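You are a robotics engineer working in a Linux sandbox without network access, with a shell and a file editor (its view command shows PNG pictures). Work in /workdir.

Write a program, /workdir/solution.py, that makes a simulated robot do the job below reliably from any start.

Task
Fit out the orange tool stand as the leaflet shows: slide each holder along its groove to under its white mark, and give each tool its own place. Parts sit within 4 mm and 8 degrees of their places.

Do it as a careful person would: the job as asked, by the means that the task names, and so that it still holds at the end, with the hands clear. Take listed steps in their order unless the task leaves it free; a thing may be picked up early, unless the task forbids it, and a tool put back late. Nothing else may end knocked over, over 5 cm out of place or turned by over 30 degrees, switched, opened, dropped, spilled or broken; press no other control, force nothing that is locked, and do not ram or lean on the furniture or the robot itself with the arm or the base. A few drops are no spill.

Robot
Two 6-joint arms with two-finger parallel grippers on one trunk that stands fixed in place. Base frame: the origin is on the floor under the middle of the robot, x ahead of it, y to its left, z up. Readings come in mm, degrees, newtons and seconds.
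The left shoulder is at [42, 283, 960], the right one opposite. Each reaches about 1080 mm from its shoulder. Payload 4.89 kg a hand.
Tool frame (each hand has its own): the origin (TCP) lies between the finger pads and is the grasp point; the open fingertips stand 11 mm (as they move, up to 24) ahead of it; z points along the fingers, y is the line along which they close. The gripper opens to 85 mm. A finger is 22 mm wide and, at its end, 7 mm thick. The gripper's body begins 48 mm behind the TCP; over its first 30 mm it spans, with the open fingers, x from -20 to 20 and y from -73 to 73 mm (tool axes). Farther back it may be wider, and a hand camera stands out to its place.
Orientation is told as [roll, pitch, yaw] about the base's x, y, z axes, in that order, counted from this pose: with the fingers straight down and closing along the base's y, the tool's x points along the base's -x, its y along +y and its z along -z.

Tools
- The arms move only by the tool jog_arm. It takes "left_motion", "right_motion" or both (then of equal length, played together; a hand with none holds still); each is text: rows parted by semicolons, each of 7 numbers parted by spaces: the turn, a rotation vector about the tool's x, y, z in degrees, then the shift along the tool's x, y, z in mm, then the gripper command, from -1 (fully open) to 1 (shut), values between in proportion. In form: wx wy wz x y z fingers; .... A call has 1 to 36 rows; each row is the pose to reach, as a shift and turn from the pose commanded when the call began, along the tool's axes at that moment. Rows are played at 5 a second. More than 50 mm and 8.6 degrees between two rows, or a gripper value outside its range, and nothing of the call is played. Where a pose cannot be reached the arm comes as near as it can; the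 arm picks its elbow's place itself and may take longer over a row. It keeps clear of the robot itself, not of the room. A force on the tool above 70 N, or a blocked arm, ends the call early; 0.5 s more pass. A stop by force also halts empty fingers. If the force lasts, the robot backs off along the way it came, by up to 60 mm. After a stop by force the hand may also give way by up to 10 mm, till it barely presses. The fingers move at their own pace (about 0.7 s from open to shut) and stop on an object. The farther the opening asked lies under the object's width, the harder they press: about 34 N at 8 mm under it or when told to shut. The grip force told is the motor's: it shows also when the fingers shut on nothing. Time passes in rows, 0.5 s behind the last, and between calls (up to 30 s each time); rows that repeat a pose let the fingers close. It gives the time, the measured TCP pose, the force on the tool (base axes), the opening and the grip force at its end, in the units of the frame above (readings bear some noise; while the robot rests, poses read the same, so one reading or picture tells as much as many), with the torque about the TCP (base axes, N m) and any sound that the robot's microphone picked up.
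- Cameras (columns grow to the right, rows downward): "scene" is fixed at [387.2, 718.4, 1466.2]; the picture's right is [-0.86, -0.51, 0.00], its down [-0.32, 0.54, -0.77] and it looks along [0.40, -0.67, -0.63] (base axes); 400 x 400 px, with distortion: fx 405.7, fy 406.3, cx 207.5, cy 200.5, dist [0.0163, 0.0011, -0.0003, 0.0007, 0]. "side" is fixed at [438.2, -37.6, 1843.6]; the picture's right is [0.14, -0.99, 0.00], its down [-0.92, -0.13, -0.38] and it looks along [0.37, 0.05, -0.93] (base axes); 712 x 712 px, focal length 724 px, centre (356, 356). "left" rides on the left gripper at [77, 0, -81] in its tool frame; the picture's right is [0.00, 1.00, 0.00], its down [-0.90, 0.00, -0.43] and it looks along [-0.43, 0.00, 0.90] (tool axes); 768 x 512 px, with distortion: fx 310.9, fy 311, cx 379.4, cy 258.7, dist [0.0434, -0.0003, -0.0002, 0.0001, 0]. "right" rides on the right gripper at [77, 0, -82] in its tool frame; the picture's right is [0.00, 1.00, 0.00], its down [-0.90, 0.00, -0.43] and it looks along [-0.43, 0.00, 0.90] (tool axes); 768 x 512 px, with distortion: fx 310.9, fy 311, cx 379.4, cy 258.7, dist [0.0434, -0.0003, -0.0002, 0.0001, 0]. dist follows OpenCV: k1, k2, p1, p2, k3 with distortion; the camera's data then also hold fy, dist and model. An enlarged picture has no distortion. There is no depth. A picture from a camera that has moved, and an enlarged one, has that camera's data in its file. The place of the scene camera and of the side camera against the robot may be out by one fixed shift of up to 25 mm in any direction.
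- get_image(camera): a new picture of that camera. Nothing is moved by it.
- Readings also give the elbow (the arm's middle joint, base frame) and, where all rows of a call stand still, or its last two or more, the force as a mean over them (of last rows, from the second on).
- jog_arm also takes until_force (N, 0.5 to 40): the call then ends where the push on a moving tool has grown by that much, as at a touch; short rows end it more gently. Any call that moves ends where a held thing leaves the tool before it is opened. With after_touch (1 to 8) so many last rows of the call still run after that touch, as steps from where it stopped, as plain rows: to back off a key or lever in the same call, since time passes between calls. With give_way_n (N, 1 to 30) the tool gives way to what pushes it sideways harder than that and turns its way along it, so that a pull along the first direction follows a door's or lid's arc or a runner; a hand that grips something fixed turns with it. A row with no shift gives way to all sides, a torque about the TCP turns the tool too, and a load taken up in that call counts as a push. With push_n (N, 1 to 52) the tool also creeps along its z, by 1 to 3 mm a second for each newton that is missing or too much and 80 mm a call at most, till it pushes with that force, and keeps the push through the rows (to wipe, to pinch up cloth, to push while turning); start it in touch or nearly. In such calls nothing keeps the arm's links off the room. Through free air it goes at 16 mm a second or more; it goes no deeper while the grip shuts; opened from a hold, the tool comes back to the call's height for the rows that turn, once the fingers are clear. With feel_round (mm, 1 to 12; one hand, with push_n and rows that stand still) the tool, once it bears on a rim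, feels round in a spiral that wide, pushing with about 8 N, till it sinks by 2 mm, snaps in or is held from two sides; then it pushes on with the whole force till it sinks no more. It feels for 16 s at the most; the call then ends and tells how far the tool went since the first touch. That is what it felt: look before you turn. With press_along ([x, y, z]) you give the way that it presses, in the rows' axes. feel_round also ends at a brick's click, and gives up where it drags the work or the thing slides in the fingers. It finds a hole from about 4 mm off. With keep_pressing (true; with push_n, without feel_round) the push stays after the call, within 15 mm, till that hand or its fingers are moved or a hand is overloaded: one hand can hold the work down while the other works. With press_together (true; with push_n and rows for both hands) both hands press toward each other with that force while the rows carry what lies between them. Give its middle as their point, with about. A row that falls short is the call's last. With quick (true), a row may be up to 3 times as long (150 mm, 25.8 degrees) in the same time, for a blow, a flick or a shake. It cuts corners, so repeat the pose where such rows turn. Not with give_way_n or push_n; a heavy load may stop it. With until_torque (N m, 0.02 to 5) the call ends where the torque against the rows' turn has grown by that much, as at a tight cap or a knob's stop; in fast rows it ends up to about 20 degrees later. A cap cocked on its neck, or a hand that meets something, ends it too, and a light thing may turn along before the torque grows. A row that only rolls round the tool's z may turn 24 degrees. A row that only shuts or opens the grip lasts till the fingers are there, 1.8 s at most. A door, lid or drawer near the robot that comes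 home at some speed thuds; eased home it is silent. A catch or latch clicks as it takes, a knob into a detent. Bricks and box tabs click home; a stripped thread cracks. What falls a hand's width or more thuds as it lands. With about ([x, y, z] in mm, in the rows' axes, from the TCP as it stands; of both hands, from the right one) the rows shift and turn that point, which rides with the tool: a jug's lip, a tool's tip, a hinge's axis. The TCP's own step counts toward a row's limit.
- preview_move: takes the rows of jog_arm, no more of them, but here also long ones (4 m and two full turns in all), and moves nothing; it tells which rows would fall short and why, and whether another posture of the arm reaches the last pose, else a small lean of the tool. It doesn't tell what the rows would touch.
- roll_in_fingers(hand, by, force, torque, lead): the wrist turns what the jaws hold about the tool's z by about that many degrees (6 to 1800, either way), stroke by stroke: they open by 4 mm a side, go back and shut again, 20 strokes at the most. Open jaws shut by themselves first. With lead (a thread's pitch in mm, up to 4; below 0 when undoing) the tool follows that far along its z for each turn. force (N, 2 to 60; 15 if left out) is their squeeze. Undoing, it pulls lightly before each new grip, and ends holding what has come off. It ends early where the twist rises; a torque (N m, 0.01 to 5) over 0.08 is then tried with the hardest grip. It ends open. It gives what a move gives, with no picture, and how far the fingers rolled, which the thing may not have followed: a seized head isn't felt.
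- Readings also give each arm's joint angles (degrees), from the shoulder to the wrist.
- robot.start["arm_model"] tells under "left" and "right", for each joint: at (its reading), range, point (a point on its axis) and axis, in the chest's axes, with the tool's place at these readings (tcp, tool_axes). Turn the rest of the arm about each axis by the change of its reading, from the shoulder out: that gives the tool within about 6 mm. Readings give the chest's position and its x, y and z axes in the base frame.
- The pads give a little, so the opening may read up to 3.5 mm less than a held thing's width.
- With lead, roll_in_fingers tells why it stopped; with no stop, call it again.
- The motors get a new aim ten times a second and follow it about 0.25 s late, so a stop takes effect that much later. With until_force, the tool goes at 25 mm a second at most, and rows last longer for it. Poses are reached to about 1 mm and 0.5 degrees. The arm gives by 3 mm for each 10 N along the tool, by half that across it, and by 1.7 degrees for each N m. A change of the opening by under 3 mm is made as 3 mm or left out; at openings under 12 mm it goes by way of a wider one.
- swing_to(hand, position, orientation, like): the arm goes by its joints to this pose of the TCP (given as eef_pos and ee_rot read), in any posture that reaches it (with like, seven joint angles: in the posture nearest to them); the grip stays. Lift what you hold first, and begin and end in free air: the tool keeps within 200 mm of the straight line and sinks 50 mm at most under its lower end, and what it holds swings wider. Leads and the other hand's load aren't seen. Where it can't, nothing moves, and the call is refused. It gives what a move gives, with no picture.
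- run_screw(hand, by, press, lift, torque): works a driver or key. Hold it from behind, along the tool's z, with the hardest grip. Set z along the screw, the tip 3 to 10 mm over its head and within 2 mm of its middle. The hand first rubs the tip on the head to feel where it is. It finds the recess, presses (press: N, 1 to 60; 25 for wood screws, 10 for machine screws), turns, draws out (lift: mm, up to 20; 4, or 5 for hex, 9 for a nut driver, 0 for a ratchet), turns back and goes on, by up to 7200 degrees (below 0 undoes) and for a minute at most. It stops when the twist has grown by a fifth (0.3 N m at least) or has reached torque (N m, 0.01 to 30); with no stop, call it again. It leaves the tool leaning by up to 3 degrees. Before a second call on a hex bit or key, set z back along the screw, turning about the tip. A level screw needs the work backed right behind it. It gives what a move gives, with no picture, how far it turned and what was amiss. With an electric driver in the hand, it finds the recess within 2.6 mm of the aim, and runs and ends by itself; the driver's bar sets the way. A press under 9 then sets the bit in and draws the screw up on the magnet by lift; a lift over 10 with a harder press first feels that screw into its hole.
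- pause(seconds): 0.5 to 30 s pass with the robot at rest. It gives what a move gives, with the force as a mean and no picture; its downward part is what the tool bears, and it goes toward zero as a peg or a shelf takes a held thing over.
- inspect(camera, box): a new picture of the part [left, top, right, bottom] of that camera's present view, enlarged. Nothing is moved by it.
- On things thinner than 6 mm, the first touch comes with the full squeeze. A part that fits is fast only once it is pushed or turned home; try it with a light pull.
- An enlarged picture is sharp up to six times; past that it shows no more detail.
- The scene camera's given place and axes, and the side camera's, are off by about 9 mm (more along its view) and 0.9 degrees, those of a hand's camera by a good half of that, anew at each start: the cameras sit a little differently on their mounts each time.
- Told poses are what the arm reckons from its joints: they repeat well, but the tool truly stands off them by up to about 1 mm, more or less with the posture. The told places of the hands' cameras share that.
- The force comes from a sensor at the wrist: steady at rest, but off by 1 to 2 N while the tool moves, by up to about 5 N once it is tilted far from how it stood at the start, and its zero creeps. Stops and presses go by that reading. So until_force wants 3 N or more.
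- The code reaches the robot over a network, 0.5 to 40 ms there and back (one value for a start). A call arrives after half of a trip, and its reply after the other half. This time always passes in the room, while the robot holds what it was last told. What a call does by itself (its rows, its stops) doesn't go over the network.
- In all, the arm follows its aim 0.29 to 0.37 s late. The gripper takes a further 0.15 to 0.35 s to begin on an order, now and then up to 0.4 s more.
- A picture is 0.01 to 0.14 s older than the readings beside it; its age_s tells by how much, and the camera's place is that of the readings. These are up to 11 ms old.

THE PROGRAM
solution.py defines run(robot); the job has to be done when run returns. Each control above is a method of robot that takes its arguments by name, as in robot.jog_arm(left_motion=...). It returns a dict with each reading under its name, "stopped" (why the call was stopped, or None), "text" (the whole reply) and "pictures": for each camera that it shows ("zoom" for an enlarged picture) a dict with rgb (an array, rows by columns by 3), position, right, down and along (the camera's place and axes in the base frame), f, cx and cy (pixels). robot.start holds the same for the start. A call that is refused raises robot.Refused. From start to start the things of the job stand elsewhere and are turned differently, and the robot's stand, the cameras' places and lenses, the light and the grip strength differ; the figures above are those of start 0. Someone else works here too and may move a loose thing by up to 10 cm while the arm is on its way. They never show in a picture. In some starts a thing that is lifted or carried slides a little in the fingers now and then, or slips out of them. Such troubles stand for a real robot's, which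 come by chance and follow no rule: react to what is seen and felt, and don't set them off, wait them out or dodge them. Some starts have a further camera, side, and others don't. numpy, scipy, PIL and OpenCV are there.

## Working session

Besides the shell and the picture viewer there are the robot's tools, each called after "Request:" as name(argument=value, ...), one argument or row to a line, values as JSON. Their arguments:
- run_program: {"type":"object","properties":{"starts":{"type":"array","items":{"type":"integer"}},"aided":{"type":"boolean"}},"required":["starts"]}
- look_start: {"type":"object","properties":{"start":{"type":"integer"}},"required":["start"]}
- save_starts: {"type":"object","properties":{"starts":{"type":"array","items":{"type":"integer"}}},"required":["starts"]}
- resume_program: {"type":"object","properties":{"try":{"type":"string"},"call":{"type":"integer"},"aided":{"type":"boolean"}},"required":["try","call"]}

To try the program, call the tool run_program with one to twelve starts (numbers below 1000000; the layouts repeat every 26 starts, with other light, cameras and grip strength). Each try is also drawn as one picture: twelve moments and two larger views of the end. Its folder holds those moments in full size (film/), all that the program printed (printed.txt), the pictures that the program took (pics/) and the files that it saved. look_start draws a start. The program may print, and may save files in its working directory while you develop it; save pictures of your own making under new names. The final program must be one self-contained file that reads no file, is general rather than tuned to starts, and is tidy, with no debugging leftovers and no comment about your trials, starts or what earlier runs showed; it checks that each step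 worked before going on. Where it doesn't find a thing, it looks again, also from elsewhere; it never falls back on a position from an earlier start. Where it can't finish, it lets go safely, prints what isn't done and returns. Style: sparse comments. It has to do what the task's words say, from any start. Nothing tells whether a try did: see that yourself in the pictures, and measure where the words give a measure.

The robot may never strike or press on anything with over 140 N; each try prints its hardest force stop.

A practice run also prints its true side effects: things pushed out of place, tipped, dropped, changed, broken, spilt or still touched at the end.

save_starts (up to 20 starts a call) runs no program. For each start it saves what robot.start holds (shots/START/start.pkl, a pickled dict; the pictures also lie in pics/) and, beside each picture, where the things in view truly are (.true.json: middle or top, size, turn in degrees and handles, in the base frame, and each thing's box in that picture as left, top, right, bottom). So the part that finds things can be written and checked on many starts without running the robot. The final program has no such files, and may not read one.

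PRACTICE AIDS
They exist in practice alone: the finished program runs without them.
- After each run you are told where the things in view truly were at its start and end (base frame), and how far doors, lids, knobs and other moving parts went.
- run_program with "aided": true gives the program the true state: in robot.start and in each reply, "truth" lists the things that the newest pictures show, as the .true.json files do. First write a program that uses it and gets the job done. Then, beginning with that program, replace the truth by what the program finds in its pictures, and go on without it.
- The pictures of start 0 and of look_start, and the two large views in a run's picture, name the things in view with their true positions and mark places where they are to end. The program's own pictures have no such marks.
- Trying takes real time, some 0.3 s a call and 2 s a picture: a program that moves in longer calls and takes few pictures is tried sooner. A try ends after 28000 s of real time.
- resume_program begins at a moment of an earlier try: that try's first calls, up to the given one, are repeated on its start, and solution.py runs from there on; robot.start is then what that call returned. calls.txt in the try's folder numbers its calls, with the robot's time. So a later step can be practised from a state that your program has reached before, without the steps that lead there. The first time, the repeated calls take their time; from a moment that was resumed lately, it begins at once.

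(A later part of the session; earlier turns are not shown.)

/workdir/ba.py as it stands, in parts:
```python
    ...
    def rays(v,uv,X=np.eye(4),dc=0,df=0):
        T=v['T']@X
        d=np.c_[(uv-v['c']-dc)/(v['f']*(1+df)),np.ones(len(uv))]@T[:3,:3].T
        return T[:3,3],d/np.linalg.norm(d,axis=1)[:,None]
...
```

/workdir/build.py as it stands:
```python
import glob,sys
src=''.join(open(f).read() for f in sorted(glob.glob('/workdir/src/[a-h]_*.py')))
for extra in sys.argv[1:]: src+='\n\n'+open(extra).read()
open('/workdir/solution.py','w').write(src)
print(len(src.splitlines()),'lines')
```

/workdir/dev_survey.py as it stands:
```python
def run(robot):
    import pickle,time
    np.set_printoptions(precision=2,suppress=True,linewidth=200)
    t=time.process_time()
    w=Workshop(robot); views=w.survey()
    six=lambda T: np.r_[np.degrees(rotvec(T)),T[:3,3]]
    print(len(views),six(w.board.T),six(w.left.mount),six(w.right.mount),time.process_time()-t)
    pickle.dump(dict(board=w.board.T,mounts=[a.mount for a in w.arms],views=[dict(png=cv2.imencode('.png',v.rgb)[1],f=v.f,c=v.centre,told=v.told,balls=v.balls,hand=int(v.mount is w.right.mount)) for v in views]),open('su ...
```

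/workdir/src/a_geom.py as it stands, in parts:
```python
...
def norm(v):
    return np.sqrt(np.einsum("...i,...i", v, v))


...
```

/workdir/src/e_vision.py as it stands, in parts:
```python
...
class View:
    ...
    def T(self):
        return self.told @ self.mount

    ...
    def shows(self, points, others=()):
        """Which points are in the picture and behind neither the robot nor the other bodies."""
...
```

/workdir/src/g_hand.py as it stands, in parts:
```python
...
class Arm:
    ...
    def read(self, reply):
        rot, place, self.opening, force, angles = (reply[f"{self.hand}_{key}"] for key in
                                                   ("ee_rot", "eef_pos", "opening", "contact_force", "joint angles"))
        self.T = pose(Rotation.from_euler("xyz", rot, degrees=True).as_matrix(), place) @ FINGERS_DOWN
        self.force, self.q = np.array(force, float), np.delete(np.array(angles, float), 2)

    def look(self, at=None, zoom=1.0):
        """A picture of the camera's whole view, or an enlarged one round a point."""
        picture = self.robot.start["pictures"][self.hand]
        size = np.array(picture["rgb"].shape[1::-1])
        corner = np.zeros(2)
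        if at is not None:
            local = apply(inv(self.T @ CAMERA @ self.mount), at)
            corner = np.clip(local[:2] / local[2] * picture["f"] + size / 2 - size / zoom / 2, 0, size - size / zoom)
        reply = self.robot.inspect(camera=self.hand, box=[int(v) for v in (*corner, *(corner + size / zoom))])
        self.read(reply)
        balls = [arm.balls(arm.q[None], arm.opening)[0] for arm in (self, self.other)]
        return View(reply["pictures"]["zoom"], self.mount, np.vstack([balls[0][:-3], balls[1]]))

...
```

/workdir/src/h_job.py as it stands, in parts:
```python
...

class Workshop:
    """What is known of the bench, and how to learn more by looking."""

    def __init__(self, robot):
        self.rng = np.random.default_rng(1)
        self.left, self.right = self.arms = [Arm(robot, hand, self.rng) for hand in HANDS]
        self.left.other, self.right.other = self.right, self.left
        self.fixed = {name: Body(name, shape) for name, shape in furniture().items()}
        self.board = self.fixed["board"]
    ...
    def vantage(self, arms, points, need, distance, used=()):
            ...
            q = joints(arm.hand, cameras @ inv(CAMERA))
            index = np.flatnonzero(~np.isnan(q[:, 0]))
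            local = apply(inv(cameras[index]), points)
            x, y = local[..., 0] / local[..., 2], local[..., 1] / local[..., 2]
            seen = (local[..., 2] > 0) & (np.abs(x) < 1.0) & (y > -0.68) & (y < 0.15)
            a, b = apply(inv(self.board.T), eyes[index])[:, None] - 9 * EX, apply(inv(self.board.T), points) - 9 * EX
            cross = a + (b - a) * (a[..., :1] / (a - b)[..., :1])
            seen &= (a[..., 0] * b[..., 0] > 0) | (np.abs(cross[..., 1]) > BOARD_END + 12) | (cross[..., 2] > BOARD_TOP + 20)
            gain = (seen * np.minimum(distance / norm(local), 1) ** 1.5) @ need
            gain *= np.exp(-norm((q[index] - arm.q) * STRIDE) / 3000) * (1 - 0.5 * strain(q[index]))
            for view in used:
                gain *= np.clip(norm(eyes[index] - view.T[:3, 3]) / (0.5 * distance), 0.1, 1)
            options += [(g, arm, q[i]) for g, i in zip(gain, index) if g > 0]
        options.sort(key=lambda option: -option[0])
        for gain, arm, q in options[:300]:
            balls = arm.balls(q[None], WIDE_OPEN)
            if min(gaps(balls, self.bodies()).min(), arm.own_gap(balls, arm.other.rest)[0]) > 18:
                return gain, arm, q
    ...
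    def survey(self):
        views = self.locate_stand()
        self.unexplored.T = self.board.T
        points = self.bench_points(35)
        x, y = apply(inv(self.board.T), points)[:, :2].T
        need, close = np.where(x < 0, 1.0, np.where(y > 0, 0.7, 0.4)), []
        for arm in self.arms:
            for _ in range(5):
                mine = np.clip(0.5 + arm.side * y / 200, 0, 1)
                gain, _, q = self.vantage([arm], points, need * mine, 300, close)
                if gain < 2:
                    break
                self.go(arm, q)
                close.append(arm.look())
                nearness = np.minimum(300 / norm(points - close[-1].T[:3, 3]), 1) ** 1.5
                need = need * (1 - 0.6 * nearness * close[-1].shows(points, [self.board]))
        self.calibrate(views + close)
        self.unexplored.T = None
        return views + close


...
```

Request:
run_program(
  starts=[0,1,5],
)

```text
start 0: the program crashed; ended at 5 s after 3 calls; force stops 0; side effects: none; picture: runs/008_start0/film.png
truly, at the start (base frame, mm): beech tool rack middle [761.0, 350.0, 766.0], turned -112.0 degrees; walnut centre rack middle [638.0, 399.0, 766.0], turned 64.0 degrees; slatwall peg middle [663.0, 14.0, 763.0], turned -104.0 degrees; slatwall peg middle [796.0, -136.0, 763.0], turned -85.0 degrees; black slatwall pocket middle [702.0, -225.0, 766.0], turned -130.0 degrees; red bradawl middle [812.0, -36.0, 751.0], turned -111.0 degrees; green scriber middle [733.0, 207.0, 751.0], turned -90.0 degrees; blue file middle [739.0, 140.0, 751.0], turned -95.0 degrees; silver cone centre middle [685.0, 251.0, 780.0], turned 176.0 degrees; black cup centre middle [904.0, 299.0, 779.0], turned 125.0 degrees; gold ring centre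 middle [770.0, 451.0, 777.0], turned 123.0 degrees; small sanding disc middle [783.0, -365.0, 795.0], turned -90.0 degrees; yellow tape roll middle [656.0, -357.0, 752.0], turned 137.0 degrees; small cork block middle [842.0, -244.0, 754.0], turned 3.0 degrees
truly, at the end (base frame, mm): beech tool rack middle [761.0, 350.0, 766.0], turned -112.0 degrees; walnut centre rack middle [638.0, 399.0, 766.0], turned 64.0 degrees; slatwall peg middle [663.0, 14.0, 763.0], turned -104.0 degrees; slatwall peg middle [796.0, -136.0, 763.0], turned -85.0 degrees; black slatwall pocket middle [702.0, -225.0, 766.0], turned -130.0 degrees; red bradawl middle [812.0, -36.0, 751.0], turned -111.0 degrees; green scriber middle [733.0, 207.0, 751.0], turned -90.0 degrees; blue file middle [739.0, 140.0, 751.0], turned -95.0 degrees; silver cone centre middle [685.0, 251.0, 780.0], turned 176.0 degrees; black cup centre middle [904.0, 299.0, 779.0], turned 125.0 degrees; gold ring centre middle [770.0, 451.0, 777.0], turned 123.0 degrees; small sanding disc middle [783.0, -365.0, 795.0], turned -90.0 degrees; yellow tape roll middle [656.0, -357.0, 752.0], turned 137.0 degrees; small cork block middle [842.0, -244.0, 754.0], turned 3.0 degrees
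Traceback (most recent call last):
  File "solution.py", line 844, in run
    w=Workshop(robot); views=w.survey()
                             ~~~~~~~~^^
  File "solution.py", line 816, in survey
    views = self.locate_stand()
  File "solution.py", line 798, in locate_stand
    views += [arm.look() for arm in self.arms]
              ~~~~~~~~^^
  File "solution.py", line 621, in look
    self.read(reply)
    ~~~~~~~~~^^^^^^^
  File "solution.py", line 607, in read
    rot, place, self.opening, force, angles = (reply[f"{self.hand}_{key}"] for key in
    ^^^^^^^^^^^^^^^^^^^^^^^^^^^^^^^^^^^^^^^
  File "solution.py", line 607, in <genexpr>
    rot, place, self.opening, force, angles = (reply[f"{self.hand}_{key}"] for key in
                                               ~~~~~^^^^^^^^^^^^^^^^^^^^^^
KeyError: 'left_ee_rot'

start 1: the program crashed; ended at 5 s after 3 calls; force stops 0; side effects: none; picture: runs/008_start1/film.png
truly, at the start (base frame, mm): beech tool rack middle [875.0, 336.0, 766.0], turned -75.0 degrees; walnut centre rack middle [790.0, 277.0, 766.0], turned -89.0 degrees; slatwall peg middle [766.0, -31.0, 763.0], turned -71.0 degrees; slatwall peg middle [870.0, -57.0, 763.0], turned -96.0 degrees; black slatwall pocket middle [754.0, -200.0, 766.0], turned -117.0 degrees; red bradawl middle [911.0, 42.0, 751.0], turned -92.0 degrees; green scriber middle [820.0, 148.0, 751.0], turned -88.0 degrees; blue file middle [824.0, 94.0, 751.0], turned -90.0 degrees; silver cone centre middle [1070.0, 55.0, 780.0], turned 82.0 degrees; black cup centre middle [892.0, 440.0, 779.0], turned -153.0 degrees; gold ring centre middle [925.0, 200.0, 782.0], turned -38.0 degrees; small sanding disc middle [883.0, -365.0, 795.0], turned -90.0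 degrees; yellow tape roll middle [767.0, -357.0, 752.0], turned 137.0 degrees; small cork block middle [977.0, -313.0, 754.0], turned -6.0 degrees
truly, at the end (base frame, mm): beech tool rack middle [875.0, 336.0, 766.0], turned -75.0 degrees; walnut centre rack middle [790.0, 277.0, 766.0], turned -89.0 degrees; slatwall peg middle [766.0, -31.0, 763.0], turned -71.0 degrees; slatwall peg middle [870.0, -57.0, 763.0], turned -96.0 degrees; black slatwall pocket middle [754.0, -200.0, 766.0], turned -117.0 degrees; red bradawl middle [911.0, 42.0, 751.0], turned -92.0 degrees; green scriber middle [820.0, 148.0, 751.0], turned -88.0 degrees; blue file middle [824.0, 94.0, 751.0], turned -90.0 degrees; silver cone centre middle [1070.0, 55.0, 780.0], turned 82.0 degrees; black cup centre middle [892.0, 440.0, 779.0], turned -153.0 degrees; gold ring centre middle [925.0, 200.0, 782.0], turned -38.0 degrees; small sanding disc middle [883.0, -365.0, 795.0], turned -90.0 degrees; yellow tape roll middle [767.0, -357.0, 752.0], turned 137.0 degrees; small cork block middle [977.0, -313.0, 754.0], turned -6.0 degrees
Traceback (most recent call last):
  File "solution.py", line 844, in run
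    w=Workshop(robot); views=w.survey()
                             ~~~~~~~~^^
  File "solution.py", line 816, in survey
    views = self.locate_stand()
  File "solution.py", line 798, in locate_stand
    views += [arm.look() for arm in self.arms]
              ~~~~~~~~^^
  File "solution.py", line 621, in look
    self.read(reply)
    ~~~~~~~~~^^^^^^^
  File "solution.py", line 607, in read
    rot, place, self.opening, force, angles = (reply[f"{self.hand}_{key}"] for key in
    ^^^^^^^^^^^^^^^^^^^^^^^^^^^^^^^^^^^^^^^
  File "solution.py", line 607, in <genexpr>
    rot, place, self.opening, force, angles = (reply[f"{self.hand}_{key}"] for key in
                                               ~~~~~^^^^^^^^^^^^^^^^^^^^^^
KeyError: 'left_ee_rot'

start 5: the program crashed; ended at 5 s after 3 calls; force stops 0; side effects: none; picture: runs/008_start5/film.png
truly, at the start (base frame, mm): beech tool rack middle [784.0, 411.0, 766.0], turned -83.0 degrees; walnut centre rack middle [987.0, 463.0, 766.0], turned 71.0 degrees; slatwall peg middle [839.0, -38.0, 763.0], turned -72.0 degrees; slatwall peg middle [739.0, -72.0, 763.0], turned -112.0 degrees; black slatwall pocket middle [940.0, -185.0, 766.0], turned 164.0 degrees; red bradawl middle [738.0, 143.0, 751.0], turned -85.0 degrees; green scriber middle [818.0, 274.0, 751.0], turned -72.0 degrees; blue file middle [760.0, 200.0, 751.0], turned -87.0 degrees; black cup centre middle [862.0, 600.0, 779.0], turned -64.0 degrees; gold ring centre middle [889.0, 172.0, 777.0], turned 68.0 degrees; small sanding disc middle [833.0, -265.0, 795.0], turned -90.0 degrees; yellow tape roll middle [906.0, -285.0, 752.0], turned 95.0 degrees; small cork block middle [754.0, -163.0, 754.0], turned -6.0 degrees
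truly, at the end (base frame, mm): beech tool rack middle [784.0, 411.0, 766.0], turned -83.0 degrees; walnut centre rack middle [987.0, 463.0, 766.0], turned 71.0 degrees; slatwall peg middle [839.0, -38.0, 763.0], turned -72.0 degrees; slatwall peg middle [739.0, -72.0, 763.0], turned -112.0 degrees; black slatwall pocket middle [940.0, -185.0, 766.0], turned 164.0 degrees; red bradawl middle [738.0, 143.0, 751.0], turned -85.0 degrees; green scriber middle [818.0, 274.0, 751.0], turned -72.0 degrees; blue file middle [760.0, 200.0, 751.0], turned -87.0 degrees; black cup centre middle [862.0, 600.0, 779.0], turned -64.0 degrees; gold ring centre middle [889.0, 172.0, 777.0], turned 68.0 degrees; small sanding disc middle [833.0, -265.0, 795.0], turned -90.0 degrees; yellow tape roll middle [906.0, -285.0, 752.0], turned 95.0 degrees; small cork block middle [754.0, -163.0, 754.0], turned -6.0 degrees
Traceback (most recent call last):
  File "solution.py", line 844, in run
    w=Workshop(robot); views=w.survey()
                             ~~~~~~~~^^
  File "solution.py", line 816, in survey
    views = self.locate_stand()
  File "solution.py", line 798, in locate_stand
    views += [arm.look() for arm in self.arms]
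              ~~~~~~~~^^
  File "solution.py", line 621, in look
    self.read(reply)
    ~~~~~~~~~^^^^^^^
  File "solution.py", line 607, in read
    rot, place, self.opening, force, angles = (reply[f"{self.hand}_{key}"] for key in
    ^^^^^^^^^^^^^^^^^^^^^^^^^^^^^^^^^^^^^^^
  File "solution.py", line 607, in <genexpr>
    rot, place, self.opening, force, angles = (reply[f"{self.hand}_{key}"] for key in
                                               ~~~~~^^^^^^^^^^^^^^^^^^^^^^
KeyError: 'left_ee_rot'
```

```bash
cd /workdir; ls runs
```

```text
002_start0
004_start0
005_start0
006_start0
006_start26
007_start0
008_start0
008_start1
008_start5
```

```bash
cd /workdir && python3 - <<'E'
s=open('src/g_hand.py').read()
s=s.replace('''*(corner + size / zoom))])
        self.read(reply)
''','''*(corner + size / zoom))])
''')
open('src/g_hand.py','w').write(s)
E
python3 build.py dev_survey.py
```

```text
846 lines
```

Request:
run_program(
  starts=[5],
)

```text
start 5: the program ran to its end; ended at 46 s after 28 calls; force stops 0; side effects: none; picture: runs/009_start5/film.png
truly, at the start (base frame, mm): beech tool rack middle [784.0, 411.0, 766.0], turned -83.0 degrees; walnut centre rack middle [987.0, 463.0, 766.0], turned 71.0 degrees; slatwall peg middle [839.0, -38.0, 763.0], turned -72.0 degrees; slatwall peg middle [739.0, -72.0, 763.0], turned -112.0 degrees; black slatwall pocket middle [940.0, -185.0, 766.0], turned 164.0 degrees; red bradawl middle [738.0, 143.0, 751.0], turned -85.0 degrees; green scriber middle [818.0, 274.0, 751.0], turned -72.0 degrees; blue file middle [760.0, 200.0, 751.0], turned -87.0 degrees; black cup centre middle [862.0, 600.0, 779.0], turned -64.0 degrees; gold ring centre middle [889.0, 172.0, 777.0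], turned 68.0 degrees; small sanding disc middle [833.0, -265.0, 795.0], turned -90.0 degrees; yellow tape roll middle [906.0, -285.0, 752.0], turned 95.0 degrees; small cork block middle [754.0, -163.0, 754.0], turned -6.0 degrees
truly, at the end (base frame, mm): beech tool rack middle [784.0, 411.0, 766.0], turned -83.0 degrees; walnut centre rack middle [987.0, 463.0, 766.0], turned 71.0 degrees; slatwall peg middle [839.0, -38.0, 763.0], turned -72.0 degrees; slatwall peg middle [739.0, -72.0, 763.0], turned -112.0 degrees; black slatwall pocket middle [940.0, -185.0, 766.0], turned 164.0 degrees; red bradawl middle [738.0, 143.0, 751.0], turned -85.0 degrees; green scriber middle [818.0, 274.0, 751.0], turned -72.0 degrees; blue file middle [760.0, 200.0, 751.0], turned -87.0 degrees; black cup centre middle [862.0, 600.0, 779.0], turned -64.0 degrees; gold ring centre middle [889.0, 172.0, 777.0], turned 68.0 degrees; small sanding disc middle [833.0, -265.0, 795.0], turned -90.0 degrees; yellow tape roll middle [906.0, -285.0, 752.0], turned 95.0 degrees; small cork block middle [754.0, -163.0, 754.0], turned -6.0 degrees
12 [ -0.    -0.01   0.01 927.81  99.53 738.98] [ 0.19  0.12 -0.25  1.71  6.37  8.66] [-0.07 -0.17  0.22 -2.01 -1.02 -0.36] 2.816642211
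```

```bash
cd /workdir; ls runs/009*; cat runs/009*/calls.txt | tail -3; python3 mont.py 009 $(ls runs/009*/pics | grep zoom.png | cut -c1-3) -f -g 0.7 -s 0.5 -c 3
```

```text
calls.txt
film
film.png
pics
printed.txt
solution.py
survey.pkl
26 42.9 s inspect
27 46.1 s jog_arm
28 46.1 s inspect
```

View /tmp/m.png

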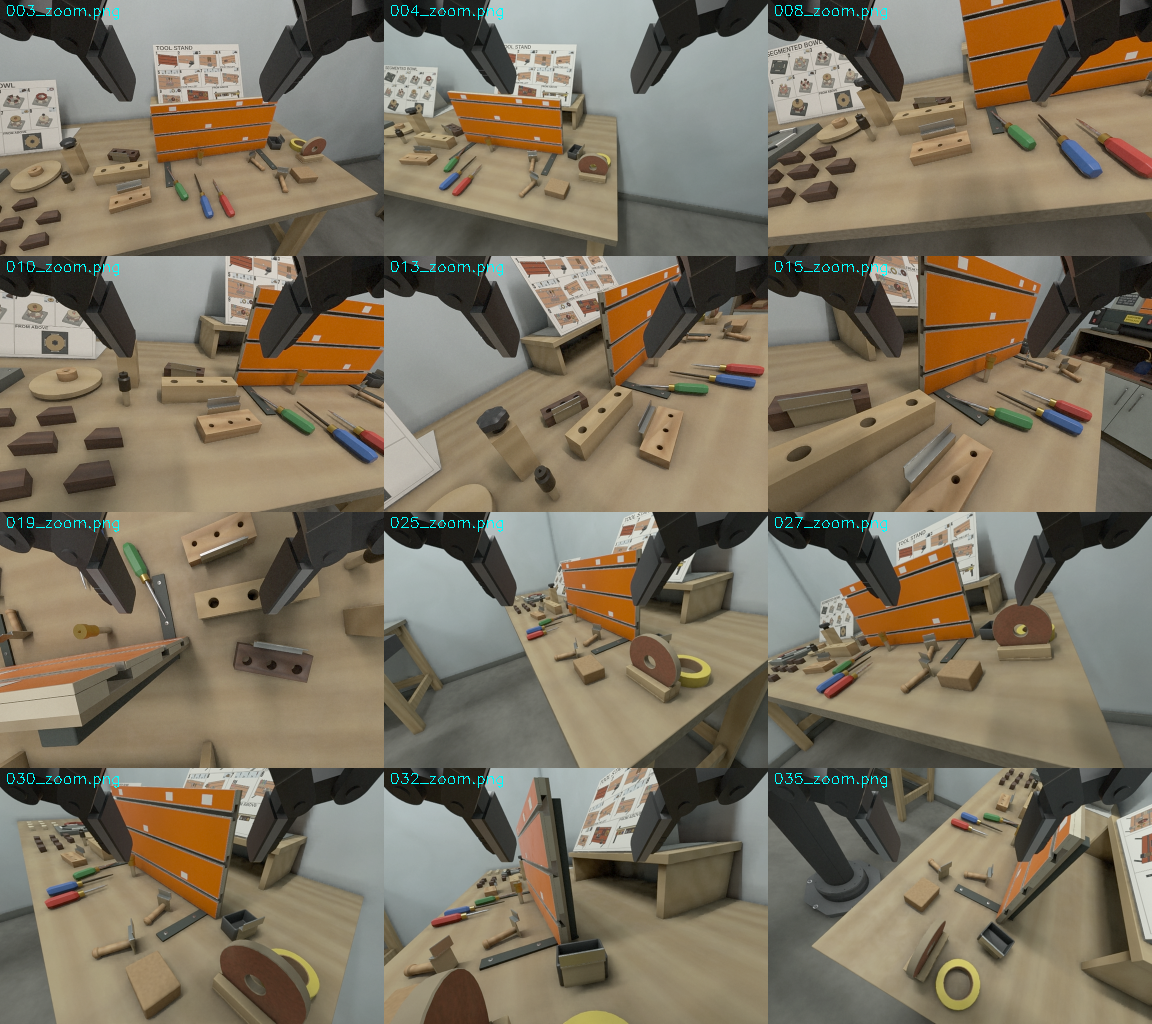

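```bash
cd /workdir && python3 mont.py 009 3 10 32 35 -f -g 0.7 -s 1 -c 2
```

```text
(no output)
```

View /tmp/m.png

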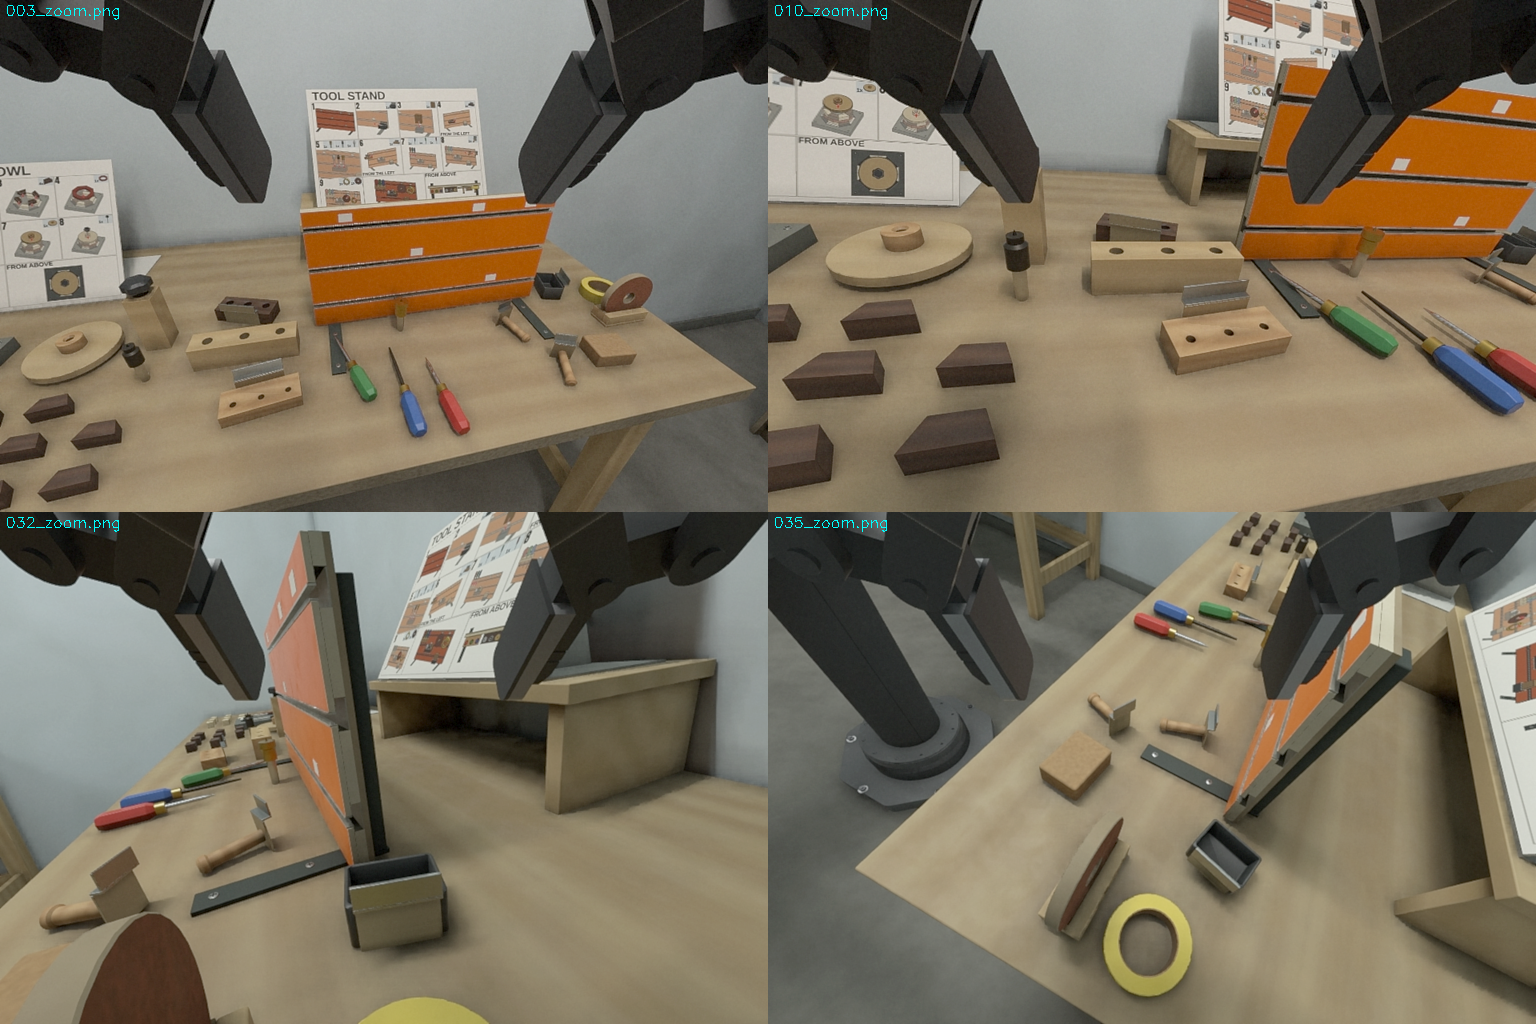

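```bash
cd /workdir && python3 - <<'E'
s=open('src/h_job.py').read()
s=s.replace('''            gain = (seen * np.minimum(distance / norm(local), 1) ** 1.5) @ need
''','''            gain = (seen * worth(eyes[index, None] - points, distance)) @ need
''')
s=s.replace('''                nearness = np.minimum(300 / norm(points - close[-1].T[:3, 3]), 1) ** 1.5
                need = need * (1 - 0.6 * nearness * close[-1].shows(points, [self.board]))
''','''                need = need * (1 - 0.6 * worth(close[-1].T[:3, 3] - points, 300) * close[-1].shows(points, [self.board]))
''')
s=s.replace('''class Workshop:''','''def worth(rays, distance):
    """How much a camera at the end of each ray tells: the most from near and from above."""
    length = norm(rays)
    return np.minimum(distance / length, 1) ** 1.5 * np.clip(rays[..., 2] / length / 0.8, 0, 1) ** 2


class Workshop:''')
s=s.replace("np.where(y > 0, 0.7, 0.4)","np.where(y > 0, 1.0, 0.5)")
open('src/h_job.py','w').write(s)
E
python3 build.py dev_survey.py
```

```text
851 lines
```

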